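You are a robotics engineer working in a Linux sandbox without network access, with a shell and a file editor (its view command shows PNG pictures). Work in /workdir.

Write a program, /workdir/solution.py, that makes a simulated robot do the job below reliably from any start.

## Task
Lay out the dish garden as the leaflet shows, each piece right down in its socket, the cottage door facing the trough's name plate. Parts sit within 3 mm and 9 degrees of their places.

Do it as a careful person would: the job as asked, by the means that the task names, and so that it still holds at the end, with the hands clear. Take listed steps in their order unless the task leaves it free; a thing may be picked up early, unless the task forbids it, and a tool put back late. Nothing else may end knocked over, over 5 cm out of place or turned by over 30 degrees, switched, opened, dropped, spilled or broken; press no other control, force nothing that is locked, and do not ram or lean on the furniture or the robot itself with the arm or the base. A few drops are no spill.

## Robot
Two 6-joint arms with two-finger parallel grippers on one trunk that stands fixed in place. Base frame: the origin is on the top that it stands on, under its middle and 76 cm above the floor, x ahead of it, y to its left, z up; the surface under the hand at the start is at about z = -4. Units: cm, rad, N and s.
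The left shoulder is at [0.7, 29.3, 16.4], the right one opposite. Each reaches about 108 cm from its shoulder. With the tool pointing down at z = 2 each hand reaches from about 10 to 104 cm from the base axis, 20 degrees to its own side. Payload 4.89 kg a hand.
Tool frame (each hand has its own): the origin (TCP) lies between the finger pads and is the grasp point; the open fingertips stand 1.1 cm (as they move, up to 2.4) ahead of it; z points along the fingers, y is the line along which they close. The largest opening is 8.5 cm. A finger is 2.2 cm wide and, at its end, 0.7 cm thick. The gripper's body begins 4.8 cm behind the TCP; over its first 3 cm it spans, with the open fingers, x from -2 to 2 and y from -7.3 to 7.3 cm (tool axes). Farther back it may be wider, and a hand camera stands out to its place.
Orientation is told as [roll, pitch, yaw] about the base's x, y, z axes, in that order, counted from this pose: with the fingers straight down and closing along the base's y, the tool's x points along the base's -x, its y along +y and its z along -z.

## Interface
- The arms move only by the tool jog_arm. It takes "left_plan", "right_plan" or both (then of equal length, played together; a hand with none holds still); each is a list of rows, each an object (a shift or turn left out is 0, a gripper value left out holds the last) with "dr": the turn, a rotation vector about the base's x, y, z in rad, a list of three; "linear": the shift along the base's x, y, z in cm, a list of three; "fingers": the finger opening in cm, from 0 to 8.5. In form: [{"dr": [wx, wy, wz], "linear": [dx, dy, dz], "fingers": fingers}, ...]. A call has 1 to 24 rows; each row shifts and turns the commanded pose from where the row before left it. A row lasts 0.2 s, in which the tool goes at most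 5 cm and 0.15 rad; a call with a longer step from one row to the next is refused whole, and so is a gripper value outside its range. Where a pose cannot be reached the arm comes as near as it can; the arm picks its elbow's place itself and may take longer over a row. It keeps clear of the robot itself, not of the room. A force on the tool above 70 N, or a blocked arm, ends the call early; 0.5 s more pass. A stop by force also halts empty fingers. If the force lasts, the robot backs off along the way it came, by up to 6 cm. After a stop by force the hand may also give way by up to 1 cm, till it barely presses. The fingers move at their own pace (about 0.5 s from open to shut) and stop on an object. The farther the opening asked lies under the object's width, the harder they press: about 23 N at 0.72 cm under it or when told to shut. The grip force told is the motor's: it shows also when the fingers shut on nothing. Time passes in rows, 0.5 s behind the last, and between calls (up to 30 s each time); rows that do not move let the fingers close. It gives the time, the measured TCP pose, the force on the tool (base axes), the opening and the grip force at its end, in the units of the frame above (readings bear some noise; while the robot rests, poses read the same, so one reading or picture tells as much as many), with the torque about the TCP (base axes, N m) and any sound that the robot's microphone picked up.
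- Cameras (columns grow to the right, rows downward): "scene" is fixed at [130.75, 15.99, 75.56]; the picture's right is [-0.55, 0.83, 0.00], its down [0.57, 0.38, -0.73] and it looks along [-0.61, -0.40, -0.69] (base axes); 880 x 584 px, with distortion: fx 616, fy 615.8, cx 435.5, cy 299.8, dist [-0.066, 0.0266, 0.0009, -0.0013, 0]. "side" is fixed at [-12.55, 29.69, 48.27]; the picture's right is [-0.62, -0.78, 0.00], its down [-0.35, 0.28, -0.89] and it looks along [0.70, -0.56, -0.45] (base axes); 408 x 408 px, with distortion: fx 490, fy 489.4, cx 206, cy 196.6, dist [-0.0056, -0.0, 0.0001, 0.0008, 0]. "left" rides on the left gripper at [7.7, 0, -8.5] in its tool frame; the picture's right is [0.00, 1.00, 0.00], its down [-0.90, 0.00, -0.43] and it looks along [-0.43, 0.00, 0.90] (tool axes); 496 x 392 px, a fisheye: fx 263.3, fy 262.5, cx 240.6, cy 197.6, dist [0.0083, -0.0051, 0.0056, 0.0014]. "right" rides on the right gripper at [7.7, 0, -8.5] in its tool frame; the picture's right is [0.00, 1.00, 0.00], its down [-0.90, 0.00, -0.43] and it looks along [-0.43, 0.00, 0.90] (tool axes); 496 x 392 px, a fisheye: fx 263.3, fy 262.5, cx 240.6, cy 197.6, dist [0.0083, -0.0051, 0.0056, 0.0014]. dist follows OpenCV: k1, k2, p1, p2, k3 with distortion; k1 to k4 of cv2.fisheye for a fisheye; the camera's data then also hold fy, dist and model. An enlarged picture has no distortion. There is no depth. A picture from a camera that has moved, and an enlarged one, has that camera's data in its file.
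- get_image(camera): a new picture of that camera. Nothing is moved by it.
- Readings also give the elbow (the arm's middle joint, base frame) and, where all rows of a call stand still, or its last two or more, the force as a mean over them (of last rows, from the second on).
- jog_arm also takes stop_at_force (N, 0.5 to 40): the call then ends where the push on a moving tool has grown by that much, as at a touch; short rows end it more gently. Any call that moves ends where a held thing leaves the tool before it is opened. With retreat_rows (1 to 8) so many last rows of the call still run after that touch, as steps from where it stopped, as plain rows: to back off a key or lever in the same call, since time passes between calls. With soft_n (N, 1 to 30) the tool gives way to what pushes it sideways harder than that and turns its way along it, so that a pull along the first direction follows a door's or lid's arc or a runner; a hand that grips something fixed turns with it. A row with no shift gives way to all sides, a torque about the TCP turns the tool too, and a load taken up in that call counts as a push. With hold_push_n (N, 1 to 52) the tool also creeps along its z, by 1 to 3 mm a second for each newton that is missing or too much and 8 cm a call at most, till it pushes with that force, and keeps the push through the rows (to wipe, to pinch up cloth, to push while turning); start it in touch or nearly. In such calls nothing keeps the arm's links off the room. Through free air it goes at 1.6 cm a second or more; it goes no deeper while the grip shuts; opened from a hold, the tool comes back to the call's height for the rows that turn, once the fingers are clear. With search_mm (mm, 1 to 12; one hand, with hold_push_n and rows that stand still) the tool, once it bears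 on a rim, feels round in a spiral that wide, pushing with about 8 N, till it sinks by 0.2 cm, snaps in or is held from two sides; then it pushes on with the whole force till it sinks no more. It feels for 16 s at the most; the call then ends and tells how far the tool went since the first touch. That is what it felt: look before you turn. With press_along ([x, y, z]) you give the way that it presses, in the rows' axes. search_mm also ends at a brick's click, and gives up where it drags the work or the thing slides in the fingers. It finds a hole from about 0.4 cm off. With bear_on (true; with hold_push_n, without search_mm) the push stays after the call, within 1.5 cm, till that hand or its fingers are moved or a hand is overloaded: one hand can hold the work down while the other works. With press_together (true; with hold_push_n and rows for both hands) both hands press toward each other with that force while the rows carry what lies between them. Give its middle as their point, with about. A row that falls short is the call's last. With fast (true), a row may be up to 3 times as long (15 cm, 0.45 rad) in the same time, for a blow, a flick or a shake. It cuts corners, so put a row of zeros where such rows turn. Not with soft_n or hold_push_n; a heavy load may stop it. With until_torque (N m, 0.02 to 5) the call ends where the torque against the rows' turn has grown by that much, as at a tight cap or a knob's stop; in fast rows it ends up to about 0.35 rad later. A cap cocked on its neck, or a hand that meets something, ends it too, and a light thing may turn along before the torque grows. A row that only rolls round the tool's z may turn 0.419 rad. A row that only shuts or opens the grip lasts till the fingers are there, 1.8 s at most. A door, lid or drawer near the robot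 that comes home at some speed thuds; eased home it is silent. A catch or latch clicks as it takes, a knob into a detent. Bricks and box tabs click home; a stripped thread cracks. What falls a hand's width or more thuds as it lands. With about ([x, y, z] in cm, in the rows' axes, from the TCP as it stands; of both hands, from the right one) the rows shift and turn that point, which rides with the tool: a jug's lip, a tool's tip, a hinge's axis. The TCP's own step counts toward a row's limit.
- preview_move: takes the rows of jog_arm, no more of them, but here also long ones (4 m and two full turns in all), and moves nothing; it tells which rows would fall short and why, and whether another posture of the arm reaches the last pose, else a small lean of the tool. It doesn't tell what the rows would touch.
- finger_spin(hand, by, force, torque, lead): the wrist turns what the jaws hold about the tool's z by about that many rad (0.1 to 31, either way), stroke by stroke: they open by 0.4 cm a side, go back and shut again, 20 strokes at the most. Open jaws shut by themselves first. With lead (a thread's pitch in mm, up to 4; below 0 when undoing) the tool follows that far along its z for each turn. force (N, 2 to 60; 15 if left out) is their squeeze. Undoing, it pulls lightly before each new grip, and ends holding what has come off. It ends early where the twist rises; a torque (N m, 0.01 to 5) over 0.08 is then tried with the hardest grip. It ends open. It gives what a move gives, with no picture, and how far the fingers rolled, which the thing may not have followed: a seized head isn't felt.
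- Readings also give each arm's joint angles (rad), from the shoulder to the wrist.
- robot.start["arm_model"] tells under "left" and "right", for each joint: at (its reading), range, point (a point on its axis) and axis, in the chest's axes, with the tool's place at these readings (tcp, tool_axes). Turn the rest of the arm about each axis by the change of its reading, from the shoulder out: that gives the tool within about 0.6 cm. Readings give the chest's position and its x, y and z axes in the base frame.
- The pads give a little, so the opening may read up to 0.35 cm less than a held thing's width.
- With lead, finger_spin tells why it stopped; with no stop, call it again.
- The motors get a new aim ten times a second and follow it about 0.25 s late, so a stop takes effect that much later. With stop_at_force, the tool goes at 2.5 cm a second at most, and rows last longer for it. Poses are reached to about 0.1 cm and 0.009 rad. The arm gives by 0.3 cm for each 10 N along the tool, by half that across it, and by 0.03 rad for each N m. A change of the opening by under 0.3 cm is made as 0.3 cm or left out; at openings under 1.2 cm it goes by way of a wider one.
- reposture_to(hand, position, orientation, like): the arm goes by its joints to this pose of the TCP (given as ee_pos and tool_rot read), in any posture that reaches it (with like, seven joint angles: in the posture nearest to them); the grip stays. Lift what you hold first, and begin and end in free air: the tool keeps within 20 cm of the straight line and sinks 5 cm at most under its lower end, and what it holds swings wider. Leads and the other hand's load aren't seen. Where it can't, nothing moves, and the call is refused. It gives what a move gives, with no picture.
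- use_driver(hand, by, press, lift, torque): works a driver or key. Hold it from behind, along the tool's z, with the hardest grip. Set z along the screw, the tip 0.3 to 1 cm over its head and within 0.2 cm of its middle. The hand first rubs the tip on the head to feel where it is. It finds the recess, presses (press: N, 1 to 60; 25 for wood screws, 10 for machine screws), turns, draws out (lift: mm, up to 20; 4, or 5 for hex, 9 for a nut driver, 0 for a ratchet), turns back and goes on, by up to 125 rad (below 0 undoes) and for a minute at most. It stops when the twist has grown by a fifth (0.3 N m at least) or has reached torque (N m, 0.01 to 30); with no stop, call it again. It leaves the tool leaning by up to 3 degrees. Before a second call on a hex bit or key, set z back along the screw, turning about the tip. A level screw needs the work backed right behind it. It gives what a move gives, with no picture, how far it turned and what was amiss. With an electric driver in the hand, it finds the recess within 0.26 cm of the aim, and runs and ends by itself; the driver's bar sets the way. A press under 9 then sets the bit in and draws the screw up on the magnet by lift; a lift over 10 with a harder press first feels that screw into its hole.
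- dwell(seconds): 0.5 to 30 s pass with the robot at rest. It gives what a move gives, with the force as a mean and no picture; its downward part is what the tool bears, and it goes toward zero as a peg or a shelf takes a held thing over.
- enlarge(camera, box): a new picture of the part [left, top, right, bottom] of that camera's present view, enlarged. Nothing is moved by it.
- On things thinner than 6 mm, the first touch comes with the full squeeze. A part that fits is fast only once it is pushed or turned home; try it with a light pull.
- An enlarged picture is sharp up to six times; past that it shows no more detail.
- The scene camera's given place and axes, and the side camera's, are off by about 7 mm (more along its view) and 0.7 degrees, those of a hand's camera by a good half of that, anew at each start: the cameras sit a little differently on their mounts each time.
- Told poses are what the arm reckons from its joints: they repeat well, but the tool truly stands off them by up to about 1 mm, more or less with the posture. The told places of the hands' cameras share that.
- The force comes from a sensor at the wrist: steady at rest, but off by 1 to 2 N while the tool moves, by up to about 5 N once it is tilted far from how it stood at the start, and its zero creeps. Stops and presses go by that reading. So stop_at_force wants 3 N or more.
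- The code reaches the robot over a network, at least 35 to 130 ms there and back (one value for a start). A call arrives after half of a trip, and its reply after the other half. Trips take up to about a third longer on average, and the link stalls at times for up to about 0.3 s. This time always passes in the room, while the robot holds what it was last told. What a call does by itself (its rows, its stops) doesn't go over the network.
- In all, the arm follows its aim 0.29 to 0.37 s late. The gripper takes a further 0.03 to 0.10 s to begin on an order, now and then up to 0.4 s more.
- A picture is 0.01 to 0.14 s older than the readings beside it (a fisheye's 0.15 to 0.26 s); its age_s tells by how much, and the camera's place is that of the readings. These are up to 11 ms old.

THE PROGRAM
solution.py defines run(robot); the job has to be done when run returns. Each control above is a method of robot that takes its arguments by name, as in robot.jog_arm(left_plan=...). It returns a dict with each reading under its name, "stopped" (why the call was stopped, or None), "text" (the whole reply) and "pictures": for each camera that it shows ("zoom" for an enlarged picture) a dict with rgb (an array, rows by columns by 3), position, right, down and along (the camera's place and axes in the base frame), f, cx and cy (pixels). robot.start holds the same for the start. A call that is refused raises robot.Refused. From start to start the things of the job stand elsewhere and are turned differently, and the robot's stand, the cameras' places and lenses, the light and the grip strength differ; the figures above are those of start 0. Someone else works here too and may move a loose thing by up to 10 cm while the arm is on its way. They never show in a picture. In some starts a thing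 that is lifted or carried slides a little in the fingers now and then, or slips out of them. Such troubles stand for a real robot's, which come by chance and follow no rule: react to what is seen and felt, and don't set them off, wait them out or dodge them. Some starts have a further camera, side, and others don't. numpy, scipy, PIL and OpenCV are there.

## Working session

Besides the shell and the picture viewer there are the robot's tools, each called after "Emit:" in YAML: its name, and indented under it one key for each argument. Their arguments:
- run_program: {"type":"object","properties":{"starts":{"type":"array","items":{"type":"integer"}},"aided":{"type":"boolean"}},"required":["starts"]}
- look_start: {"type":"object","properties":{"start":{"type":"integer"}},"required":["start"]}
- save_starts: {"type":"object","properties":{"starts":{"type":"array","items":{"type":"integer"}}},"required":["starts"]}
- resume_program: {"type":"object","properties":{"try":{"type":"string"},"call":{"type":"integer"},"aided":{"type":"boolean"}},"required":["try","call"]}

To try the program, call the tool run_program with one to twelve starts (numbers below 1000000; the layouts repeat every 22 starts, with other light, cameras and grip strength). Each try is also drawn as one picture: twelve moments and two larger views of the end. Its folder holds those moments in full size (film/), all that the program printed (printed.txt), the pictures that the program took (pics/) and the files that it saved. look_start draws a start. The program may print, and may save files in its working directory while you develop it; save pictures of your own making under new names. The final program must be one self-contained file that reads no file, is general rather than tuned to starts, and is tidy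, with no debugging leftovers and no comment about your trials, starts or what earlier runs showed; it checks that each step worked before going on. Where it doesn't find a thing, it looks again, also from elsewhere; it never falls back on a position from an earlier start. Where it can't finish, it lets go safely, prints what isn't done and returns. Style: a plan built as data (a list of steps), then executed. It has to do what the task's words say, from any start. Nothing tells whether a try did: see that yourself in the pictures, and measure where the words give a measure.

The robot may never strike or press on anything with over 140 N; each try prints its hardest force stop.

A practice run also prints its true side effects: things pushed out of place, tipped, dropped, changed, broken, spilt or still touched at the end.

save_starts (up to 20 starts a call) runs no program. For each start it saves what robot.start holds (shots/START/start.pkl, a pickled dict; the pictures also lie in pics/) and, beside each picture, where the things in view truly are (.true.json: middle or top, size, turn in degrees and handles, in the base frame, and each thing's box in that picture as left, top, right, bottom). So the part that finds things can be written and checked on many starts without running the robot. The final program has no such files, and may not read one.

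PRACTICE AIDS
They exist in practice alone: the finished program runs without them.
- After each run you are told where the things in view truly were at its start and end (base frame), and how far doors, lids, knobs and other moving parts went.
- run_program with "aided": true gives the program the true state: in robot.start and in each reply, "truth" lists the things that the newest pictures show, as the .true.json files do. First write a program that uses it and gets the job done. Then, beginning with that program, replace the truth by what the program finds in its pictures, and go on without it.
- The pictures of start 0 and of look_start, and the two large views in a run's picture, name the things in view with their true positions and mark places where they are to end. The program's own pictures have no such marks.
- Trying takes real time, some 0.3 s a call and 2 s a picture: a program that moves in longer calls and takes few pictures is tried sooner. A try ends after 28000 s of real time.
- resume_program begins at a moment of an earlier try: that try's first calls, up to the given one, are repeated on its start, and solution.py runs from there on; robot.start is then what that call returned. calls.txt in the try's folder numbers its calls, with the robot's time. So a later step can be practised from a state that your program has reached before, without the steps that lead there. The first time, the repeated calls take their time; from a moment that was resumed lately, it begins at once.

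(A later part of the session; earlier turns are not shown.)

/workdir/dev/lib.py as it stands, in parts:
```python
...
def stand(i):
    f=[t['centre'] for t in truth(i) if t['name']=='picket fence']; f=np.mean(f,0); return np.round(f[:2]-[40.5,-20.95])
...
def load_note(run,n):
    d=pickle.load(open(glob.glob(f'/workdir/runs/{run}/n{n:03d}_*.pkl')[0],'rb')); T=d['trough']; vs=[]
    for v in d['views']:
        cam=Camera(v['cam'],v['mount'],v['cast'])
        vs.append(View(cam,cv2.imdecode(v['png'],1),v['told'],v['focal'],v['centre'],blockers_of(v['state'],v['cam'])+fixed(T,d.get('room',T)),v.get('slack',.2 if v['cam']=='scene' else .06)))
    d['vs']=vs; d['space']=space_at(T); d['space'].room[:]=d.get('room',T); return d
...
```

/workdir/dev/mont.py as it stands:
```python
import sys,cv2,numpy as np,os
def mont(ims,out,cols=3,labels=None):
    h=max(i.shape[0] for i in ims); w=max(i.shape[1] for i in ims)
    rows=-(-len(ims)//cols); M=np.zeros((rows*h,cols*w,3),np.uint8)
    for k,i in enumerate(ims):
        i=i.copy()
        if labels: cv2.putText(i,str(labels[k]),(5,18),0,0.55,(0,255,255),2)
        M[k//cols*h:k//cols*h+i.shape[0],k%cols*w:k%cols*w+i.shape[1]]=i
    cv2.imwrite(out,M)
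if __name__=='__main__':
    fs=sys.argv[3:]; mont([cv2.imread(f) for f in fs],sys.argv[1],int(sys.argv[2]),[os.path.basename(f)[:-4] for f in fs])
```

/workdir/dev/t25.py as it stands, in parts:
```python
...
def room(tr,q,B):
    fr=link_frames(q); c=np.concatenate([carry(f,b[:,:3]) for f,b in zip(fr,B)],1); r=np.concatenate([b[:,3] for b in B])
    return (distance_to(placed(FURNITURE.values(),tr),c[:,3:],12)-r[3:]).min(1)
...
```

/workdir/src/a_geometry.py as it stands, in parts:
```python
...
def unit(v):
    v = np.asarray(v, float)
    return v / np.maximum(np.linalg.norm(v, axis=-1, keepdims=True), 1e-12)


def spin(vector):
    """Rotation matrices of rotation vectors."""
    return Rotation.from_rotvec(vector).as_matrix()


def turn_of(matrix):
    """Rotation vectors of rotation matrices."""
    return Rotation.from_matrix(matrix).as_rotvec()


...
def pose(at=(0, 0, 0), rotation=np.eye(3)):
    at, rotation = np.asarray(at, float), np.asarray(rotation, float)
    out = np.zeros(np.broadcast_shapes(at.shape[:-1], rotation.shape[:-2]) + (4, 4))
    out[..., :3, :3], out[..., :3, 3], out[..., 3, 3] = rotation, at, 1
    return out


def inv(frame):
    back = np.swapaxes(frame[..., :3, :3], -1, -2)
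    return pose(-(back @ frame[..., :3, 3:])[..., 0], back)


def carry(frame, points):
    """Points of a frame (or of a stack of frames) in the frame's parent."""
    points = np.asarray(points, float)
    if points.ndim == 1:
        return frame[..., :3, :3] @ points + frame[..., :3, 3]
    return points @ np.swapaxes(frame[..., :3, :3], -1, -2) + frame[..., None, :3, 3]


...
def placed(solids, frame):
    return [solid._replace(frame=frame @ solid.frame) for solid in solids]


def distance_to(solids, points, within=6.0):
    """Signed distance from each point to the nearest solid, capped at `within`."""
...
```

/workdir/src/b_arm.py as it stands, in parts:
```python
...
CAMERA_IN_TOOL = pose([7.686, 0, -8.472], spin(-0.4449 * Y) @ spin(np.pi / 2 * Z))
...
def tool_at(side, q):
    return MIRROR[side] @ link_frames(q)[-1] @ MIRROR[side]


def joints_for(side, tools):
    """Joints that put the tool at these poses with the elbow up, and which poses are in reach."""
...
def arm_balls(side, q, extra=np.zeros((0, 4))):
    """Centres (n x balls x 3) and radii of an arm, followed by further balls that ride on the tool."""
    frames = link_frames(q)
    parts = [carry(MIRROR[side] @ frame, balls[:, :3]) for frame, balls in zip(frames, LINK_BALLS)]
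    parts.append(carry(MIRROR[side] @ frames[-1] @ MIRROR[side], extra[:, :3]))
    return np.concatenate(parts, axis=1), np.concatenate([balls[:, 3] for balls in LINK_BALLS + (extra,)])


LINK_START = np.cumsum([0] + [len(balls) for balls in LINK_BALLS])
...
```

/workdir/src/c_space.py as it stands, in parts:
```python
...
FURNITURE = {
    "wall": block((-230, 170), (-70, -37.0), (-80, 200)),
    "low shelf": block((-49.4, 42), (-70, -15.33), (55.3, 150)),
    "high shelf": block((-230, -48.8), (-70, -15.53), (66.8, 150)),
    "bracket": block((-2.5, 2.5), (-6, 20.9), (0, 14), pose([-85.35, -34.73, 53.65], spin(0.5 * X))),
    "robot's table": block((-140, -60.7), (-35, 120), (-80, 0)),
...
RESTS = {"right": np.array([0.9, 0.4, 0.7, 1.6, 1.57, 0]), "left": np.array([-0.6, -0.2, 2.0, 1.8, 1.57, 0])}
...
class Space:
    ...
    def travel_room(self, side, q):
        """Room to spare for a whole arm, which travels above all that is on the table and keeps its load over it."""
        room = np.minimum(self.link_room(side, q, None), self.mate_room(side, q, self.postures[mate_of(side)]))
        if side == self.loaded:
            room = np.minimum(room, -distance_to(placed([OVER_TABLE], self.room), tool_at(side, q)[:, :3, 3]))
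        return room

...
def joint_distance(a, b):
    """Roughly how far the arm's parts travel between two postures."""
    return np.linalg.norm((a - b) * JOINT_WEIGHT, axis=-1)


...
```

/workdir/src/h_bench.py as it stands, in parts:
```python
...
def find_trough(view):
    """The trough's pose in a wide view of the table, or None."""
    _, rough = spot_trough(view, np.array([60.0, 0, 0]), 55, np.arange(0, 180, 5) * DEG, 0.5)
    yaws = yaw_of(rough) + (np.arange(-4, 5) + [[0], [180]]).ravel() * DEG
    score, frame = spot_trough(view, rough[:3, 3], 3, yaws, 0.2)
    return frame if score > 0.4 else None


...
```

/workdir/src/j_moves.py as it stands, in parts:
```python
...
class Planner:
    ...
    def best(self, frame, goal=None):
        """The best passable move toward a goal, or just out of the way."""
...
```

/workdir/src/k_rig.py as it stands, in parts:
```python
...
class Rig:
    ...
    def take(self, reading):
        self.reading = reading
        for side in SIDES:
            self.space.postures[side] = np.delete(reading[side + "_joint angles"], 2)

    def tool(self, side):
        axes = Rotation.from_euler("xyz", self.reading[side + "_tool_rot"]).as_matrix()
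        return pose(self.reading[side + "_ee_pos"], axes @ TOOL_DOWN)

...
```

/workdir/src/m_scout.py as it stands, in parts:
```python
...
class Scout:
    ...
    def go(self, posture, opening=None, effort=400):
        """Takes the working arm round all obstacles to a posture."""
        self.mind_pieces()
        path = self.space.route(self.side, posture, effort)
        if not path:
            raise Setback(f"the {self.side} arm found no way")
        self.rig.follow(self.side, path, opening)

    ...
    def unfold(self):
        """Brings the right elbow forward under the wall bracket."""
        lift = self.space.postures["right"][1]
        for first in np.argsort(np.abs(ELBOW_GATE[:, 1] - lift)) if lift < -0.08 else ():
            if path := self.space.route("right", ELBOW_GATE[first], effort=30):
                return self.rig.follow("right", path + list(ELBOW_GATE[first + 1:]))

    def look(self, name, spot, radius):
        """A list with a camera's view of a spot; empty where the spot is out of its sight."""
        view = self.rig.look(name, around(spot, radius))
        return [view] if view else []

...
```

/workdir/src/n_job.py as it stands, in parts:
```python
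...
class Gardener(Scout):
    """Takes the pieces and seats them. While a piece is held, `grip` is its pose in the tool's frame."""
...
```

```bash
cd /workdir && grep -B3 -A2 'leant' runs/018_start5/out.txt runs/016_start6/out.txt | cut -c1-220; cat > dev/t47.py <<'E'
exec(open('/workdir/dev/lib.py').read())
run=sys.argv[1]
names=list(FURNITURE)
for n in map(int,sys.argv[2:]):
    d=load_note(run,n); S=d['state']; sp=d['space']
    q=np.delete(S['right_joint angles'],2); print(n,'q',q,'tcp',S['right_ee_pos'],'elbow',S['right_elbow'])
    c,r=arm_balls('right',q)
    for nm,s in zip(names,placed(FURNITURE.values(),sp.room)):
        g=distance_to([s],c[0],50)-r
        if g.min()<6: k=g.argmin(); print('  ',nm,round(g.min(),2),'ball',k,c[0,k],'room',carry(inv(sp.room),c[0,k]),LINK_START)
E
ls runs/018_start0/*.pkl | head -30 | tr '\n' ' '; python dev/t47.py 018_start0 22 58 60
```

```text
runs/018_start5/out.txt- 63 t360 c172 gripped 4.41 4.40 [-1.1, -0.2, 1.0] 
runs/018_start5/out.txt- 64 t374 c180 sight cottage roof q 0.82 foot [ 8.7  -4.4   4.97] tilt 0.7 yaw -0  moved [0.02 0.06 0.01] 0.22 | TRUE err [ 0.04 -0.    0.02] tilt 0 yaw 180.0 foot 5.0 REG [('track', 0.84), ('r', 0
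runs/018_start5/out.txt- 65 t381 c183 touch [ 0.02 -0.03 -0.04] [-0.5, -0.8, 0.1] True 
runs/018_start5/out.txt:   ! 185 None {'the right forearm leant on something, up to 12 N': ''}
runs/018_start5/out.txt- 66 t383 c187 check cottage roof q 0.87 foot [ 8.75 -4.47  3.32] tilt 0.2 yaw -0  off [0.05 0.03 0.02] | TRUE err [ 0.07  0.04 -0.03] tilt 0 yaw 180.0 foot 3.3 REG [('track', 0.83), ('s', 0.83, [0
runs/018_start5/out.txt- 67 t383 c187 move chimney right seat w1.40 cost 2.6 tilts 10/10 cam low tip-foot [ 0.1  -0.    2.16] 
runs/018_start5/out.txt:   ! 188 None {'the right forearm leant on something, up to 19 N': ''}
runs/018_start5/out.txt- 68 t393 c191 confirm chimney q 0.83 foot [-28.65  -0.92  -2.81] tilt 0.0 yaw 59 S True | TRUE err [-0.03 -0.   -0.01] tilt 0 yaw -31.0 foot -2.8
runs/018_start5/out.txt- 69 t393 c191 move chimney right seat w1.40 cost 2.4 tilts 10/10 cam low tip-foot [0.1  0.   2.16] 
--
runs/016_start6/out.txt-0.055 {} None [ 0.05  1.58  0.14  2.75  1.99 -1.67] -1.01 27
runs/016_start6/out.txt-0.051 {} None [ 0.05  1.57  0.16  2.76  1.99 -1.66] -1.19 27
runs/016_start6/out.txt-0.047 {} None [ 0.05  1.59  0.12  2.74  1.99 -1.65] -1.44 27
runs/016_start6/out.txt:0.043 {'the right forearm leant on something, up to 6 N': ''} None [ 0.04  1.57  0.15  2.76  1.99 -1.66] -1.74 27
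runs/016_start6/out.txt-0.1 {} None [ 0.1   1.45  0.36  2.39  2.   -1.66] 3.47 27
runs/016_start6/out.txt-0.085 {} None [ 0.09  1.45  0.35  2.39  2.   -1.65] 2.51 27
--
runs/016_start6/out.txt-0.031 {} None [ 0.04  1.45  0.34  2.38  2.   -1.65] -1.03 27
runs/016_start6/out.txt-0.027 {} None [ 0.03  1.45  0.35  2.4   2.   -1.66] -1.61 27
runs/016_start6/out.txt-0.023 {} None [ 0.02  1.45  0.34  2.39  2.   -1.66] -1.84 27
runs/016_start6/out.txt:0.019 {'the right forearm leant on something, up to 15 N': ''} None [ 0.01  1.45  0.36  2.41  2.   -1.68] -2.65 27
runs/018_start0/n019_study.pkl runs/018_start0/n020_study.pkl runs/018_start0/n022_confirm.pkl runs/018_start0/n025_study.pkl runs/018_start0/n027_confirm.pkl runs/018_start0/n030_sight.pkl runs/018_start0/n032_check.pkl runs/018_start0/n034_confirm.pkl runs/018_start0/n037_sight.pkl runs/018_start0/n039_check.pkl runs/018_start0/n041_confirm.pkl runs/018_start0/n044_sight.pkl runs/018_start0/n046_check.pkl runs/018_start0/n048_confirm.pkl runs/018_start0/n051_sight.pkl runs/018_start0/n053_check.pkl runs/018_start0/n055_confirm.pkl runs/018_start0/n058_sight.pkl runs/018_start0/n060_check.pkl runs/018_start0/n062_confirm.pkl runs/018_start0/n067_study.pkl runs/018_start0/n069_confirm.pkl runs/018_start0/n072_sight.pkl runs/018_start0/n074_check.pkl runs/018_start0/n076_confirm.pkl runs/018_start0/n079_sight.pkl runs/018_start0/n081_check.pkl runs/018_start0/n083_confirm.pkl runs/018_start0/n086_sight.pkl runs/018_start0/n088_check.pkl 22 q [0.04 1.36 0.28 2.01 2.17 0.96] tcp [103.15, -38.34, 7.51] elbow [47.52, -39.6, 25.31]
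   robot's table -0.59 ball 0 [  6.   -42.     6.41] room [-73.85 -22.58   6.41] [ 0  3 16 30 35 41]
   leaflet 5.07 ball 19 [ 56.47 -39.28  24.65] room [-23.38 -19.95  24.65] [ 0  3 16 30 35 41]
58 q [-0.09  0.95  0.93  1.82  1.04 -1.69] tcp [88.69, -23.93, 7.68] elbow [40.51, -44.5, 41.12]
   wall 3.21 ball 27 [ 77.59 -48.88  29.13] room [ -2.27 -29.59  29.13] [ 0  3 16 30 35 41]
   robot's table -0.59 ball 0 [  6.   -42.     6.41] room [-73.85 -22.58   6.41] [ 0  3 16 30 35 41]
   leaflet 2.51 ball 27 [ 77.59 -48.88  29.13] room [ -2.27 -29.59  29.13] [ 0  3 16 30 35 41]
60 q [-0.09  0.94  0.9   1.76  1.04 -1.68] tcp [88.52, -23.83, 9.7] elbow [40.2, -44.38, 41.58]
   wall 3.34 ball 27 [ 77.76 -48.75  31.3 ] room [ -2.1  -29.46  31.3 ] [ 0  3 16 30 35 41]
   robot's table -0.59 ball 0 [  6.   -42.     6.41] room [-73.85 -22.58   6.41] [ 0  3 16 30 35 41]
   leaflet 4.67 ball 27 [ 77.76 -48.75  31.3 ] room [ -2.1  -29.46  31.3 ] [ 0  3 16 30 35 41]
```

```bash
cd /workdir && cat src/j_moves.py src/k_rig.py
```

```text
# ---------------------------------------------------------------- choosing how to take a piece and where to put it

# `take` is the tool's pose at the piece, `put` its pose where the piece is set down. A move's `purpose` is
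# to seat the piece, to stage it on the open table for a better hold, or to fetch it there by any pinch.
Move = namedtuple("Move", "cost side pinch take put postures purpose")
NO_MOVE = Move(np.inf, *[None] * 6)
Reach = namedtuple("Reach", "costs low high")
STAGE_AIMS = [(-14, 25), (-30, 26), (2, 25)]
GOOD_MOVE, STAGING_COST = 4.0, 1.5


def top_of(solid):
    return solid.frame[2, 3] + np.abs(solid.frame[2, :3]) @ solid.half


def tall_solids(pieces):
    return [solid for piece in pieces for solid in placed(piece.kind.bulk, piece.frame) if top_of(solid) > CLUTTER_TOP]


def ceiling_at(space, point):
    """The height above which a hand or its load is free to travel near a point."""
    tops = [top_of(solid) for solid in space.tall if np.linalg.norm((solid.frame[:3, 3] - point)[:2]) < 8]
    return max([CLUTTER_TOP] + tops) + MARGIN + 0.2


def raised(space, tools, balls):
    """Tool poses lifted straight up, till these balls that ride on the tool are free to travel."""
    lowest = (carry(tools, balls[:, :3])[..., 2] - balls[:, 3]).min(-1)
    ceiling = ceiling_at(space, tools.reshape(-1, 4, 4)[0, :3, 3])
    return shifted(tools, np.maximum(ceiling - lowest, 2.0)[..., None] * Z)


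def loaded_hand_balls(kind, pinch, grip):
    """The balls of a hand and of the piece that it holds; `grip` is the piece's pose in the tool's frame."""
    return np.vstack([coarse_hand_balls(pinch.width), [*carry(grip, kind.shape.middle), kind.shape.radius - 0.6]])


def squared(kind, frame):
    """The frame of a round piece turned about its own axis so that its y is level."""
    if kind.repeats or tilt_of(frame) < 0.01:
        return frame
    return frame @ pose(rotation=spin(np.arctan2(frame[2, 1], frame[2, 0]) * Z))


def shortfall(room, least, enough):
    """A cost that is 0 from `enough` on, grows to 1 at `least`, and is infinite below."""
    return np.where(room < least, np.inf, np.clip((enough - room) / (enough - least), 0, 1))


def cheapest(moves):
    return min([NO_MOVE, *moves], key=lambda move: move.cost)


class Planner:
    """Weighs all holds of both hands on a kind of piece, at poses where it is or might be put.

    `shunned` lists the moves that have failed; holds like theirs cost more.
    """

    def __init__(self, space, kind, others, shunned):
        self.space, self.kind, self.others, self.shunned = space, kind, others, shunned
        self.ground = placed([TABLE], space.room) + placed(TRAY, space.trough)
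        self.things = space.furniture() + [
            solid for other in others for drop in (0, 1.5) for solid in placed(other.kind.bulk, shifted(other.frame, -drop * Z))]
        self.known = {}

    def reaches(self, frame):
        """For each pinch and hand, the cost and the joints of every hold in every like position of the piece."""
        key = frame.tobytes()
            self.known[key] = [self._reach(frame, holds) for holds in self.kind.holds]

    def _reach(self, frame, holds):
        tools = (frame @ self.kind.same @ holds.tools[:, None]).reshape(-1, 4, 4)
        middle, pinch = carry(frame, self.kind.body.middle), holds.pinch
        tilts = angle_between(tools[:, :3, 2], -Z)
        sight = unit(carry(tools, CAMERA_IN_TOOL[:3, 3]) - middle)
        costs = np.where(tilts < 75 * DEG, 0.4 * tilts ** 2 + 0.25 * sight[:, 2] ** 2 + np.abs(tools[:, 2, 1]), np.inf)
        high = raised(self.space, tools, coarse_hand_balls(pinch.span))
        clear = ceiling_at(self.space, middle) - carry(frame, self.kind.shape.corners)[:, 2].min()
        high[:, 2, 3] = np.maximum(high[:, 2, 3], tools[:, 2, 3] + clear)
        joints = {side: self._joints(side, tools, high, np.isfinite(costs)) for side in SIDES}
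        costs[np.isnan(joints["left"][0, :, 0]) & np.isnan(joints["right"][0, :, 0])] = np.inf
        corners = np.array([[x, sign * (pinch.width / 2 + y), fingertip(pinch.width), 0]
                            for x in (-PAD_HALF, PAD_HALF) for y in (0, 0.6) for sign in (-1, 1)])
        hand = np.vstack([hand_balls(pinch.span), LINK_BALLS[4]])
        for solids, balls, least, enough in ((self.ground, corners, 0.01, 0.3), (self.ground, hand, 0.12, 0.4),
                                             (self.things, hand, 0.25, 1.2)):
            live = np.flatnonzero(np.isfinite(costs))
            solids = [solid for solid in solids if distance_to([solid], middle, 30.0) < 30]
            gaps = distance_to(solids, carry(tools[live], balls[:, :3]), 6.0) - balls[:, 3]
            costs[live] += 0.7 * shortfall(gaps.min(1), least, enough)
        shape = (len(holds.tools), len(self.kind.same))
        return {side: Reach((costs + self._arm_costs(side, q, np.isfinite(costs))).reshape(shape),
                            *np.nan_to_num(q).reshape(2, *shape, 6)) for side, q in joints.items()}

    @staticmethod
    def _joints(side, low, high, wanted):
        """The joints at the low and the high poses; not a number where the arm can't go from one to the other."""
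        joints = np.full((2, len(low), 6), np.nan)
        (below, low_ok), (above, high_ok) = joints_for(side, low[wanted]), joints_for(side, high[wanted])
        good = low_ok & high_ok & (joint_distance(below, above) < 50) & (np.minimum(wrist_reach(below), wrist_reach(above)) > 9)
        joints[:, np.flatnonzero(wanted)[good]] = below[good], above[good]
        return joints

    def _arm_costs(self, side, joints, wanted):
        costs = np.where(wanted & np.isfinite(joints[0, :, 0]), 0, np.inf)
        for postures, least in zip(joints, (-MARGIN, 0)):
            live = np.flatnonzero(np.isfinite(costs))
            if len(live):
                q = postures[live]
                room = self.space.working_room(side, q)
                costs[live] += (0.2 * shortfall(room, least, 3.0) + 1.5 * np.maximum(-room, 0)
                                + 0.3 * shortfall(np.minimum(q - JOINT_LOW, JOINT_HIGH - q).min(1), 0, 0.25))
        return costs

    def hop(self, start, end, purpose):
        """The cheapest move of the piece from one pose to another."""
        best, same = NO_MOVE, self.kind.same
        for holds, here, there in zip(self.kind.holds, self.reaches(start), self.reaches(end)):
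            for side in SIDES:
                first, second, rows = here[side], there[side], np.arange(len(holds.tools))
                taking = first.costs + joint_distance(first.high, self.space.postures[side]) / 300
                for failed in self.shunned:
                    taking += 2.0 * (failed.side == side) * (joint_distance(first.low, failed.postures[1]) < 12)
                i = taking.argmin(1)
                leaving = second.costs + joint_distance(second.high, first.high[rows, i][:, None]) / 300
                j = leaving.argmin(1)
                costs = holds.costs + taking[rows, i] + leaving[rows, j]
                for k in np.argsort(costs)[:8]:
                    if costs[k] < best.cost:
                        postures = np.array([first.high[k, i[k]], first.low[k, i[k]], second.high[k, j[k]], second.low[k, j[k]]])
                        move = Move(costs[k] + self._detour(side, postures), side, holds.pinch,
                                    start @ same[i[k]] @ holds.tools[k], end @ same[j[k]] @ holds.tools[k], postures, purpose)
                        best = cheapest([best, move])
        return best

    def _detour(self, side, postures):
        """A cost for the way from taking to putting, by how far the straight move would cut into the furniture."""
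        return np.clip(-self.space.link_room(side, np.linspace(postures[0], postures[2], 9)).min() / 7, 0, 1.5)

    @cached_property
    def stage_spots(self):
        """Free spots on the open table, where a piece can be set down to be taken anew."""
        offsets = level_grid((-6, 6), (-2, 8), 0, 2.0).reshape(-1, 3)
        grids = [carry(self.space.room, offsets + [*aim, TABLE_Z]) for aim in STAGE_AIMS]
        return [grid[np.argmax(distance_to(self.things, grid + 1.5 * Z, 8.0) - 0.05 * np.linalg.norm(offsets, axis=1))]
                for grid in grids]

    def stagings(self, spot, upright):
        """Poses in which the piece stands, or lies, at a spot."""
        if upright:
            turns = spin(np.outer(np.arange(0, 180, 45) * DEG if self.kind.repeats else [0], Z))
        else:
            sides = spin(np.pi / 2 * Y) @ spin(np.outer([0, np.pi / 2] if self.kind.repeats in (1, 2) else [0], Z))
            turns = (spin(np.outer(np.arange(0, 360, 45) * DEG, Z))[:, None] @ sides).reshape(-1, 3, 3)
        return [pose(spot - (self.kind.body.corners @ turn[2]).min() * Z, turn) for turn in turns]

    def way(self, start, goal, lying=True):
        """The first move of the cheapest way to the goal, by way of lying and standing on the open table if need be."""
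        best = self.hop(start, goal, "seat")
        for upright in (True, False)[:1 + lying]:
            for spot in self.stage_spots:
                if best.cost < (GOOD_MOVE if best.purpose == "seat" else 2 * GOOD_MOVE + STAGING_COST):
                    return best
                for stage in self.stagings(spot, upright):
                    move = self.hop(start, stage, "stage")
                    if move.cost < best.cost:
                        onward = self.hop(stage, goal, "seat") if upright else self.way(stage, goal, False)
                        best = cheapest([best, move._replace(cost=move.cost + STAGING_COST + onward.cost)])
        return best

    def fetch(self, frame):
        """A move that pinches the piece from any side, however it lies, and takes it to the open table."""
        corners = carry(frame, self.kind.body.corners)
        middle = np.array([*carry(frame, self.kind.body.middle)[:2], corners[:, 2].min()])
        spread = np.linalg.norm(carry(frame, self.kind.shape.corners)[:, :2] - middle[:2], axis=1).max()
        for step in (10, 2.5):
            lump = Lump(np.ptp(self.kind.body.corners, axis=0).min(), np.ptp(corners[:, 2]), min(2 * spread + 0.6, WIDEST), step)
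            planner = Planner(self.space, lump, self.others, self.shunned)
            move = cheapest(planner.hop(pose(middle, spin(turn * DEG * Z)), pose(self.stage_spots[0]), "fetch")
                            for turn in np.arange(0, 15, min(step, 5)))
            if move.side:
                break
        return move

    def toward(self, frame, goal):
        move = self.way(squared(self.kind, frame), goal)
        for turn in (5, 10):
            if move.cost > 2 * GOOD_MOVE + STAGING_COST and not self.kind.repeats and tilt_of(frame) < 0.1:
                move = cheapest([move, self.way(frame @ pose(rotation=spin(turn * DEG * Z)), goal, False)])
        return move if move.side else self.fetch(frame)

    def aside(self, frame):
        """A move that takes the piece to the open table as it is."""
        lowest = (self.kind.body.corners @ frame[2, :3]).min()
        move = cheapest(self.hop(frame, pose(spot - lowest * Z, frame[:3, :3]), "stage") for spot in self.stage_spots)
        return move if move.side else self.fetch(frame)

    def has_room(self, side, tool, opening):
        """Whether the hand can be at this pose, or all but."""
        q, reachable = joints_for(side, tool)
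        balls = hand_balls(opening)
        gaps = distance_to(self.ground + self.things, carry(tool, balls[:, :3])) - balls[:, 3]
        return reachable[0] and gaps.min() > -0.35 and self.space.link_room(side, q)[0] > -MARGIN - 0.3

    def parking(self, side, tool):
        """The nearest posture from which the tool, leaning as it does, can come down on a free spot of the table."""
        tools = np.array([pose([*spot[:2], tool[2, 3]], spin(yaw * DEG * Z) @ tool[:3, :3])
                          for spot in self.stage_spots for yaw in range(0, 360, 20)])
        low = tools.copy()
        low[:, 2, 3] = TABLE_Z + 2
        joints = self._joints(side, low, tools, np.full(len(tools), True))
        costs = self._arm_costs(side, joints, True) + joint_distance(np.nan_to_num(joints[1]), self.space.postures[side]) / 300
        if np.isinf(costs.min()):
            raise Setback("no free spot is in reach")
        return joints[1, costs.argmin()]

    def is_passable(self, move, frame):
        """Whether the arm finds its ways for a move, with the other arm at rest."""
        space, side = copy(self.space), move.side
        space.postures = {**RESTS, side: self.space.postures[side]}
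        space.riding = {**self.space.riding, side: coarse_hand_balls(move.pinch.span)}
        if not space.route(side, move.postures[0], 80):
            return False
        space.postures[side], space.loaded = move.postures[0], side
        space.riding[side] = loaded_hand_balls(self.kind, move.pinch, inv(move.take) @ frame)
        return bool(space.route(side, move.postures[2], 80))

    def best(self, frame, goal=None):
        """The best passable move toward a goal, or just out of the way."""
        for _ in range(6):
            move = self.aside(frame) if goal is None else self.toward(frame, goal)
            if not move.side or self.is_passable(move, frame):
                return move
            self.shunned.append(move)
        return NO_MOVE
# ---------------------------------------------------------------- moving and looking

ROW_SHIFT, ROW_TURN, CALL_ROWS = 4.6, 0.135, 24
STILL = {"linear": [0, 0, 0]}


def steps_between(tools):
    """For each step from one pose to the next, the share of a row's limits that it takes."""
    turns = turn_of(tools[1:, :3, :3] @ np.swapaxes(tools[:-1, :3, :3], 1, 2))
    shifts = np.diff(tools[:, :3, 3], axis=0)
    return np.maximum(np.linalg.norm(shifts, axis=1) / ROW_SHIFT, np.linalg.norm(turns, axis=1) / ROW_TURN)


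class Rig:
    """The robot's controls, in terms of poses, joint paths and views."""

    def __init__(self, robot):
        self.robot, self.space = robot, Space()
        self.cameras = {name: Camera(name) for name in robot.start["pictures"]}
        self.take(robot.start)

    def take(self, reading):
        self.reading = reading
        for side in SIDES:
            self.space.postures[side] = np.delete(reading[side + "_joint angles"], 2)

    def tool(self, side):
        axes = Rotation.from_euler("xyz", self.reading[side + "_tool_rot"]).as_matrix()
        return pose(self.reading[side + "_ee_pos"], axes @ TOOL_DOWN)

    def opening(self, side):
        return self.reading[side + "_opening"]

    def jog(self, side, rows, **options):
        """Plays rows; tells whether they ran to their end."""
        try:
            self.take(self.robot.jog_arm(**{side + "_plan": rows}, **options))
        except self.robot.Refused as refusal:
            raise Setback(f"a move was refused: {refusal}") from None
        if any("out of reach" in key for key in self.reading):
            raise Setback("a pose was out of reach")
        if "left the tool" in (self.reading["stopped"] or ""):
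            raise Setback("it slipped out of the fingers")
        return not self.reading["stopped"]

    def play(self, side, tools, opening=None, **options):
        """Goes through these poses, a row each, and settles; tells whether it got to the end."""
        tools = np.concatenate([tools, tools[-1:]])
        for first in range(0, len(tools), CALL_ROWS):
            batch = [self.tool(side), *tools[first:first + CALL_ROWS]]
            rows = [{"linear": (b[:3, 3] - a[:3, 3]).tolist(), "dr": turn_of(b[:3, :3] @ a[:3, :3].T).tolist()}
                    for a, b in zip(batch, batch[1:])]
            if opening is not None:
                rows[0]["fingers"] = float(opening)
            if not self.jog(side, rows, **options):
                return False
        return True

    def line(self, side, goal, pace):
        start = self.tool(side)
        distance, angle = apart(start, goal)
        count = int(max(distance / pace, angle / min(ROW_TURN, pace / 12))) + 1
        return between(start, goal, np.arange(1, count + 1) / count)

    def glide(self, side, goal, pace=2.0):
        """Goes straight to a pose, by `pace` cm a row."""
        if not self.play(side, self.line(side, goal, pace)):
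            raise Setback(self.reading["stopped"])

    def feel(self, side, goal, pace, force):
        """Goes straight toward a pose, till the tool is pushed by that force; tells whether it got there."""
        return self.play(side, self.line(side, goal, pace), stop_at_force=force)

    def grip(self, side, opening):
        self.jog(side, [{"fingers": float(np.clip(opening, 0, WIDEST))}, STILL])

    def follow(self, side, path, opening=None):
        """Follows a joint path, more slowly with a load and where there is little room."""
        tools = []
        for a, b in zip(path, path[1:]):
            q = np.linspace(a, b, 2 + int(joint_distance(a, b) / 0.5))
            pace = np.clip(0.4 + self.space.travel_room(side, q[1:]) / 4, 0.4, 0.6 if side == self.space.loaded else 1)
            rows = np.r_[0, np.cumsum(steps_between(tool_at(side, q)) / pace)]
            shares = np.interp(np.linspace(0, rows[-1], 2 + int(rows[-1]))[1:], rows, np.linspace(0, 1, len(q)))
            tools += list(tool_at(side, a + np.r_[shares, 1][:, None] * (b - a)))
        if not self.play(side, np.array(tools[:-1]), opening):
            raise Setback(self.reading["stopped"])

    def raw_pixels(self, name, points):
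        """Where points lie in a camera's own, distorted picture."""
        lens = self.robot.start["pictures"][name]
        told = self.tool(name) @ CAMERA_IN_TOOL if name in SIDES else View.of(self.cameras[name], lens).told
        local = carry(inv(told @ self.cameras[name].mount), points)
        angle = angle_between(local, Z)[..., None]
        square = np.tan(np.minimum(angle, 1.0)) ** 2
        out = angle if name in SIDES else np.sqrt(square) * (1 + lens["dist"][0] * square + lens["dist"][1] * square ** 2)
        return unit(local[..., :2]) * out * lens["f"] + [lens["cx"], lens["cy"]]

    def look(self, name, points=None):
        """An enlarged view of these points, or of all that the camera sees; None where they are out of its sight."""
        size = np.array(self.robot.start["pictures"][name]["rgb"].shape[1::-1])
        low, high = np.zeros(2), size - 1
        if points is not None:
            pixels = self.raw_pixels(name, points)
            middle, half = (pixels.max(0) + pixels.min(0)) / 2, np.maximum(np.ptp(pixels, axis=0), size.max() / 6) / 2
            low, high = np.maximum(middle - half, low), np.minimum(middle + half, high)
            if np.any(high - low < np.minimum(half, size / 2)):
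                return None
        picture = self.robot.enlarge(camera=name, box=[int(edge) for edge in (*low, *high)])["pictures"]["zoom"]
        blockers = [(TRAY_SHAPE, self.space.trough)] + [(screen, self.space.room) for screen in SCREENS]
        for side in SIDES:
            blockers += arm_blockers(side, self.space.postures[side], self.tool(side), self.opening(side), side == name)
        return View.of(self.cameras[name], picture, blockers)
```

```bash
cd /workdir && python dev/t47.py 018_start5 64 66 68; ls runs/018_start5/pics | grep -E '^(18[0-9]|19[0-1])_.*png'; sed -n '181,190p' runs/018_start5/calls.txt; ls runs/018_start0/pics | grep -E '^(04[0-9]|17[0-9])_.*png'
```

```text
64 q [-0.    0.71  1.34  2.22  1.57  0.01] tcp [82.41, -28.66, 8.11] elbow [33.8, -41.31, 48.5]
   low shelf 1.39 ball 16 [ 34.63 -40.46  48.11] room [-40.27 -16.11  48.11] [ 0  3 16 30 35 41]
   robot's table -0.59 ball 0 [  6.   -42.     6.41] room [-68.91 -17.6    6.41] [ 0  3 16 30 35 41]
66 q [0.   0.69 1.33 2.19 1.58 0.01] tcp [82.31, -28.69, 9.92] elbow [33.11, -41.3, 49.19]
   low shelf 0.68 ball 16 [ 33.83 -40.4   48.82] room [-41.07 -16.05  48.82] [ 0  3 16 30 35 41]
   robot's table -0.59 ball 0 [  6.   -42.     6.41] room [-68.91 -17.6    6.41] [ 0  3 16 30 35 41]
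68 q [-0.01 -0.02  2.35  2.42  1.42 -1.02] tcp [45.76, -25.28, 9.09] elbow [5.01, -41.3, 58.91]
   high shelf 2.72 ball 16 [  5.65 -40.4   58.28] room [-69.26 -16.    58.28] [ 0  3 16 30 35 41]
   robot's table -0.59 ball 0 [  6.   -42.     6.41] room [-68.91 -17.6    6.41] [ 0  3 16 30 35 41]
184_zoom.png
186_zoom.png
187_zoom.png
181 376.4 s jog_arm
182 377.4 s jog_arm
183 380.6 s jog_arm
184 381.9 s jog_arm
185 383.3 s jog_arm
186 383.3 s enlarge
187 383.5 s enlarge
188 391.1 s jog_arm
189 392.9 s jog_arm
190 393.0 s enlarge
041_zoom.png
044_zoom.png
045_zoom.png
047_zoom.png
174_zoom.png
176_zoom.png
177_zoom.png
```

View /workdir/start0/pics/000_side.png

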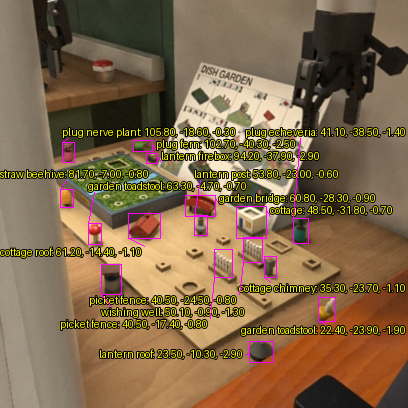

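View /workdir/start0/pics/000_scene.png

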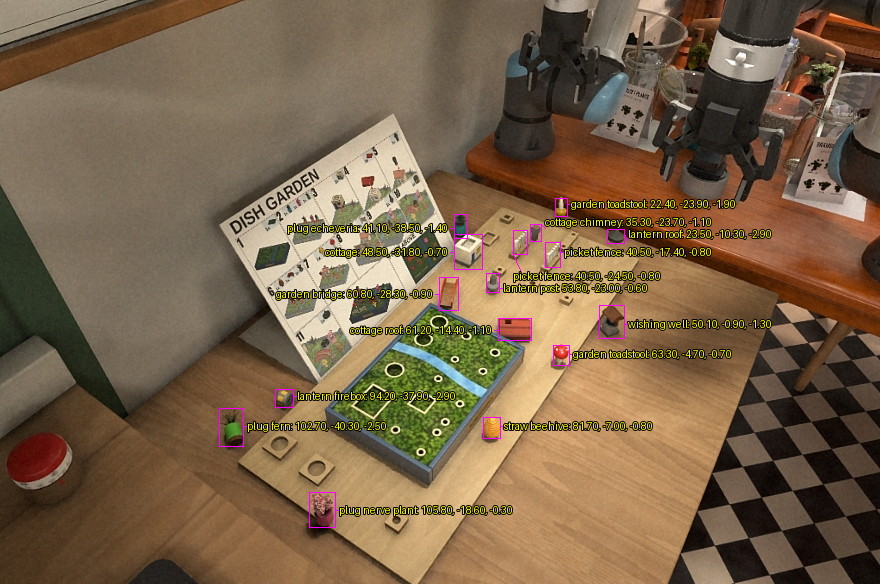

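```bash
cd /workdir && ls v | head -80 | tr '\n' ' '; ls dev | tr '\n' ' '; cat dev/mk.sh; cat runs/016_start6/solution.py | tail -50
```

```text
a.jpg a.png b.jpg b.png c.png leaf_a.png leaf_b.png m0.png m12.png m18.png m6.png map.png s0.png s17.png s3.png base.py boot.py cal0.pkl cal0.py cal1.pkl cal2.pkl cal3.pkl col0.pkl col0.py col1.py col2.pkl col2.py collect.py dims.pkl ed.py exp1.py exp2.py fitdims.py fitroom.py fits.pkl fittrough.py fittrough2.py lib.py mk.sh models.py mont.py moves_0.pkl moves_11.pkl names.py o1.txt o2.txt p1.py rests.pkl rig0.py show.py show.sh show2.py solution_collect.py stack.py t1.py t10.py t11.py t12.py t13.py t14.py t15.py t16.py t17.py t18.py t19.py t2.py t20.py t21.py t22.py t23.py t24.py t25.py t26.py t27.py t3.py t30.py t31.py t32.py t33.py t34.py t35.py t36.py t37.py t38.py t39.py t4.py t40.py t41.py t42.py t43.py t44.py t45.py t46.py t47.py t5.py t6.py t7.py t8.py t9.py tail.py #!/bin/bash
cd /workdir; (for f in src/[a-z]_*.py; do cat $f; echo; echo; done; cat $1) > solution.py; python -m py_compile solution.py
            try:
                self.handle(piece)
            except Setback as setback:
                note("SETBACK", piece, setback, self.rig.reading["text"][:500])  #DBG
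                self.rig.grip(self.side, self.rig.opening(self.side) + 1.2)
                self.held, piece.standing, piece.studied = None, False, False
                self.rise()
            if piece.seated:
                return


def run(robot):
    gardener = Gardener(robot)
    gardener.find_the_trough()
    gardener.survey(gardener.pieces)
    for piece in gardener.pieces:
        gardener.seat(piece)
    gardener.go(RESTS[gardener.side])




def note(*a, **k): pass
def run(robot):
    np.set_printoptions(precision=2, suppress=True)
    out = open('out.txt', 'w')
    g = Gardener(robot); rig = g.rig; sp = g.space
    sp.trough[:] = pose([79.8, -19.275, 0])
    g.go(RESTS['left']); g.side = 'right'; g.unfold()
    def to(q):
        q0 = sp.postures['right']
        n = 2 + int(joint_distance(q0, q) / 2)
        tools = tool_at('right', np.linspace(q0, q, n)[1:])
        batch = [rig.tool('right'), *tools, tools[-1]]
        rows = [{"linear": (b[:3, 3] - a[:3, 3]).tolist(), "dr": turn_of(b[:3, :3] @ a[:3, :3].T).tolist()} for a, b in zip(batch, batch[1:])]
        rig.take(robot.jog_arm(right_plan=rows))
        return {k: v for k, v in rig.reading.items() if 'leant' in k or 'reach' in k or 'sound' in k}
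    for q0 in ([0.14, 1.58, 0.14, 2.75, 1.99, -1.66], [0.14, 1.45, 0.35, 2.4, 2.0, -1.66]):
        q0 = np.array(q0)
        g.go(q0)
        for pan in np.r_[0.1, 0.085, np.arange(0.075, -0.02, -0.004)]:
            hit = to(np.r_[pan, q0[1:]])
            c, r = arm_balls('right', sp.postures['right'])
            gap = (distance_to(placed([FURNITURE['leaflet']], sp.trough), c[0], 30.) - r)
            print(round(pan, 3), hit, rig.reading['stopped'], sp.postures['right'], gap.min().round(2), gap.argmin(), file=out, flush=True)
            if any('leant' in k for k in hit) or rig.reading['stopped'] or gap.min() < -2.2:
                robot.enlarge(camera='scene', box=[100, 100, 500, 400])
                break
        to(q0)
    robot.enlarge(camera='scene', box=[100, 100, 500, 400])
```

```bash
cd /workdir && cat > dev/exp3.py <<'E'
def note(*a, **k): pass
def run(robot):
    np.set_printoptions(precision=2, suppress=True, linewidth=200)
    out = open('out.txt', 'w')
    g = Gardener(robot); rig = g.rig; sp = g.space
    T = find_trough(replace(rig.look('scene'), blockers=[]))
    O = np.array([79.8, -19.275, 0]); stand = np.round((T[:3, 3] - O) / 5) * 5; stand[2] = 0
    sp.trough[:] = sp.room[:] = pose(O + stand); print(stand, file=out, flush=True)
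    five = stand[1] < -1
    # pictures with the left hand
    for eye, target in (([-30, 25, 35], [-35, -25, 55]), ([-10, 15, 40], [-40, -25, 55]), ([-35, 15, 30], [-10, -30, 25])):
        eye, target = carry(sp.room, eye), carry(sp.room, target)
        z = unit(target - eye); best = None
        for roll in np.arange(0, 6.28, 0.3):
            x = unit(np.cross(z, Z)); R = np.column_stack([x, np.cross(z, x), z]) @ spin(roll * Z)
            q, ok = joints_for('left', pose(eye, R) @ inv(CAMERA_IN_TOOL))
            if ok[0] and sp.travel_room('left', q)[0] > 0.5:
                c = joint_distance(q[0], sp.postures['left'])
                if best is None or c < best[0]: best = c, q[0]
        print('view', best, file=out, flush=True)
        if best:
            with suppress(Setback):
                g.go(best[1]); rig.look('left')
    g.go(RESTS['left']); g.side = 'right'; g.unfold()
    def to(q):
        q0 = sp.postures['right']
        n = 2 + int(joint_distance(q0, q) / 2)
        tools = tool_at('right', np.linspace(q0, q, n)[1:])
        batch = [rig.tool('right'), *tools, tools[-1]]
        rows = [{"linear": (b[:3, 3] - a[:3, 3]).tolist(), "dr": turn_of(b[:3, :3] @ a[:3, :3].T).tolist()} for a, b in zip(batch, batch[1:])]
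        rig.take(robot.jog_arm(right_plan=rows))
        return {k: v for k, v in rig.reading.items() if 'leant' in k or 'reach' in k or 'sound' in k}
    def gap(name, q):
        c, r = arm_balls('right', q)
        gaps = distance_to(placed([FURNITURE[name]], sp.room), c[0], 30.) - r
        return gaps.min(), gaps.argmin(), carry(inv(sp.room), c[0, gaps.argmin()])
    if five:
        probes = [('low shelf', [p, 0.85, 1.1, 2.0, 1.57, 0], [0, -1, 1, 0, 0, 0]) for p in (0.0, -0.08, -0.16, 0.08, 0.16)]
    else:
        probes = [('leaflet', [p, 0.85, 0.93, 1.6, 1.04, -1.69], [0, 1, 0, 1, 0, 0]) for p in (-0.09, -0.06, -0.12)]
        probes += [('leaflet', [p, 1.25, 0.3, 2.2, 2.17, 0.96], [0, 1, 0, 1.5, 0, 0]) for p in (0.04, 0.0)]
    for name, q0, way in probes:
        q0, way = np.array(q0), np.array(way)
        try: g.go(q0)
        except Setback as e:
            print('no', q0, e, file=out, flush=True); continue
        t = 0
        while gap(name, q0 + t * way)[0] > 2.2 and t < 0.5: t += 0.002
        while t < 0.5 and tool_at('right', q0 + t * way)[0, 2, 3] > 1.5:
            hit = to(q0 + t * way); q = sp.postures['right']; G = gap(name, q)
            print(name, hit, rig.reading['stopped'], np.round(q, 3).tolist(), round(G[0], 2), G[1], G[2], 'elbow', np.array(rig.reading['right_elbow']) - O - stand, file=out, flush=True)
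            if any('leant' in k for k in hit) or rig.reading['stopped'] or G[0] < -1.5:
                rig.look('scene'); break
            g0 = gap(name, q0 + t * way)[0]
            while gap(name, q0 + t * way)[0] > g0 - 0.25 and t < 0.5: t += 0.001
        to(q0)
E
bash dev/mk.sh dev/exp3.py
```

```text
(no output)
```

Emit:
run_program:
  starts: [0,5]
  aided: true

```text
start 0: the program ran to its end; ended at 98 s after 59 calls; force stops 0; side effects: none; picture: runs/019_start0/film.png
truly, at the start (base frame, cm): cottage middle [48.5, -31.8, -0.7], turned -180.0 degrees; cottage roof middle [61.2, -14.4, -1.1], turned -57.0 degrees; cottage chimney middle [35.3, -23.7, -1.1], turned -9.0 degrees; plug fern middle [102.7, -40.3, -2.5], turned -37.0 degrees; garden toadstool middle [63.3, -4.7, -0.7], turned 103.0 degrees; picket fence middle [40.5, -24.5, -0.8], turned -180.0 degrees; wishing well middle [50.1, -0.9, -1.3], turned -122.0 degrees; plug nerve plant middle [105.8, -18.6, -0.3], turned 171.0 degrees; lantern post middle [53.8, -23.0, -0.6], turned -140.0 degrees; picket fence middle [40.5, -17.4, -0.8], turned 180.0 degrees; garden bridge middle [60.8, -28.3, -0.9], turned 23.0 degrees; lantern firebox middle [94.2, -37.9, -2.9], turned -175.0 degrees; garden toadstool middle [22.4, -23.9, -1.9], turned 147.0 degrees; plug echeveria middle [41.1, -38.5, -1.4], turned -36.0 degrees; lantern roof middle [23.5, -10.3, -2.9], turned 147.0 degrees; straw beehive middle [81.7, -7.0, -0.8], turned -170.0 degrees
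truly, at the end (base frame, cm): cottage middle [48.5, -31.8, -0.7], turned 180.0 degrees; cottage roof middle [61.2, -14.4, -1.1], turned -57.0 degrees; cottage chimney middle [35.3, -23.7, -1.1], turned -9.0 degrees; plug fern middle [102.7, -40.3, -2.5], turned -37.0 degrees; garden toadstool middle [63.3, -4.7, -0.7], turned 103.0 degrees; picket fence middle [40.5, -24.5, -0.8], turned 180.0 degrees; wishing well middle [50.1, -0.9, -1.3], turned -122.0 degrees; plug nerve plant middle [105.8, -18.6, -0.3], turned 171.0 degrees; lantern post middle [53.8, -23.0, -0.6], turned -140.0 degrees; picket fence middle [40.5, -17.4, -0.8], turned 180.0 degrees; garden bridge middle [60.8, -28.3, -0.9], turned 23.0 degrees; lantern firebox middle [94.2, -37.9, -2.9], turned -175.0 degrees; garden toadstool middle [22.4, -23.9, -1.9], turned 147.0 degrees; plug echeveria middle [41.1, -38.5, -1.4], turned -36.0 degrees; lantern roof middle [23.5, -10.3, -2.9], turned 147.0 degrees; straw beehive middle [81.7, -7.0, -0.8], turned -170.0 degrees

start 5: the program ran to its end; ended at 100 s after 68 calls; force stops 0; side effects: none; picture: runs/019_start5/film.png
truly, at the start (base frame, cm): cottage middle [43.5, -36.8, -0.7], turned -180.0 degrees; cottage roof middle [52.4, -36.1, -1.1], turned 169.0 degrees; cottage chimney middle [46.1, -25.1, -1.1], turned -31.0 degrees; plug fern middle [100.6, -36.7, 0.1], turned -85.0 degrees; garden toadstool middle [22.1, -33.4, -1.9], turned 79.0 degrees; picket fence middle [35.5, -29.5, -0.8], turned -180.0 degrees; wishing well middle [25.8, -9.1, -0.1], turned -161.0 degrees; plug nerve plant middle [91.4, -46.7, -1.5], turned 0.0 degrees; lantern post middle [37.6, -3.3, -3.0], turned -12.0 degrees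; picket fence middle [35.5, -22.4, -0.8], turned 180.0 degrees; garden bridge middle [52.3, -18.6, -0.9], turned -154.0 degrees; lantern firebox middle [70.2, -5.6, -2.9], turned 0.0 degrees; garden toadstool middle [17.9, -27.1, -1.9], turned -149.0 degrees; plug echeveria middle [33.8, -44.3, -1.4], turned -34.0 degrees; lantern roof middle [43.4, -7.2, -2.2], turned 28.0 degrees; straw beehive middle [90.3, -38.6, -0.8], turned -53.0 degrees
truly, at the end (base frame, cm): cottage middle [43.5, -36.8, -0.7], turned -180.0 degrees; cottage roof middle [52.4, -36.1, -1.1], turned 169.0 degrees; cottage chimney middle [46.1, -25.1, -1.1], turned -31.0 degrees; plug fern middle [100.6, -36.7, 0.1], turned -85.0 degrees; garden toadstool middle [22.1, -33.4, -1.9], turned 79.0 degrees; picket fence middle [35.5, -29.5, -0.8], turned -180.0 degrees; wishing well middle [25.8, -9.1, -0.1], turned -161.0 degrees; plug nerve plant middle [91.4, -46.7, -1.5], turned 0.0 degrees; lantern post middle [37.6, -3.3, -3.0], turned -12.0 degrees; picket fence middle [35.5, -22.4, -0.8], turned 180.0 degrees; garden bridge middle [52.3, -18.6, -0.9], turned -154.0 degrees; lantern firebox middle [70.2, -5.6, -2.9], turned 0.0 degrees; garden toadstool middle [17.9, -27.1, -1.9], turned -149.0 degrees; plug echeveria middle [33.8, -44.3, -1.4], turned -34.0 degrees; lantern roof middle [43.4, -7.2, -2.2], turned 28.0 degrees; straw beehive middle [92.1, -32.4, -1.6], turned -6.0 degrees
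```

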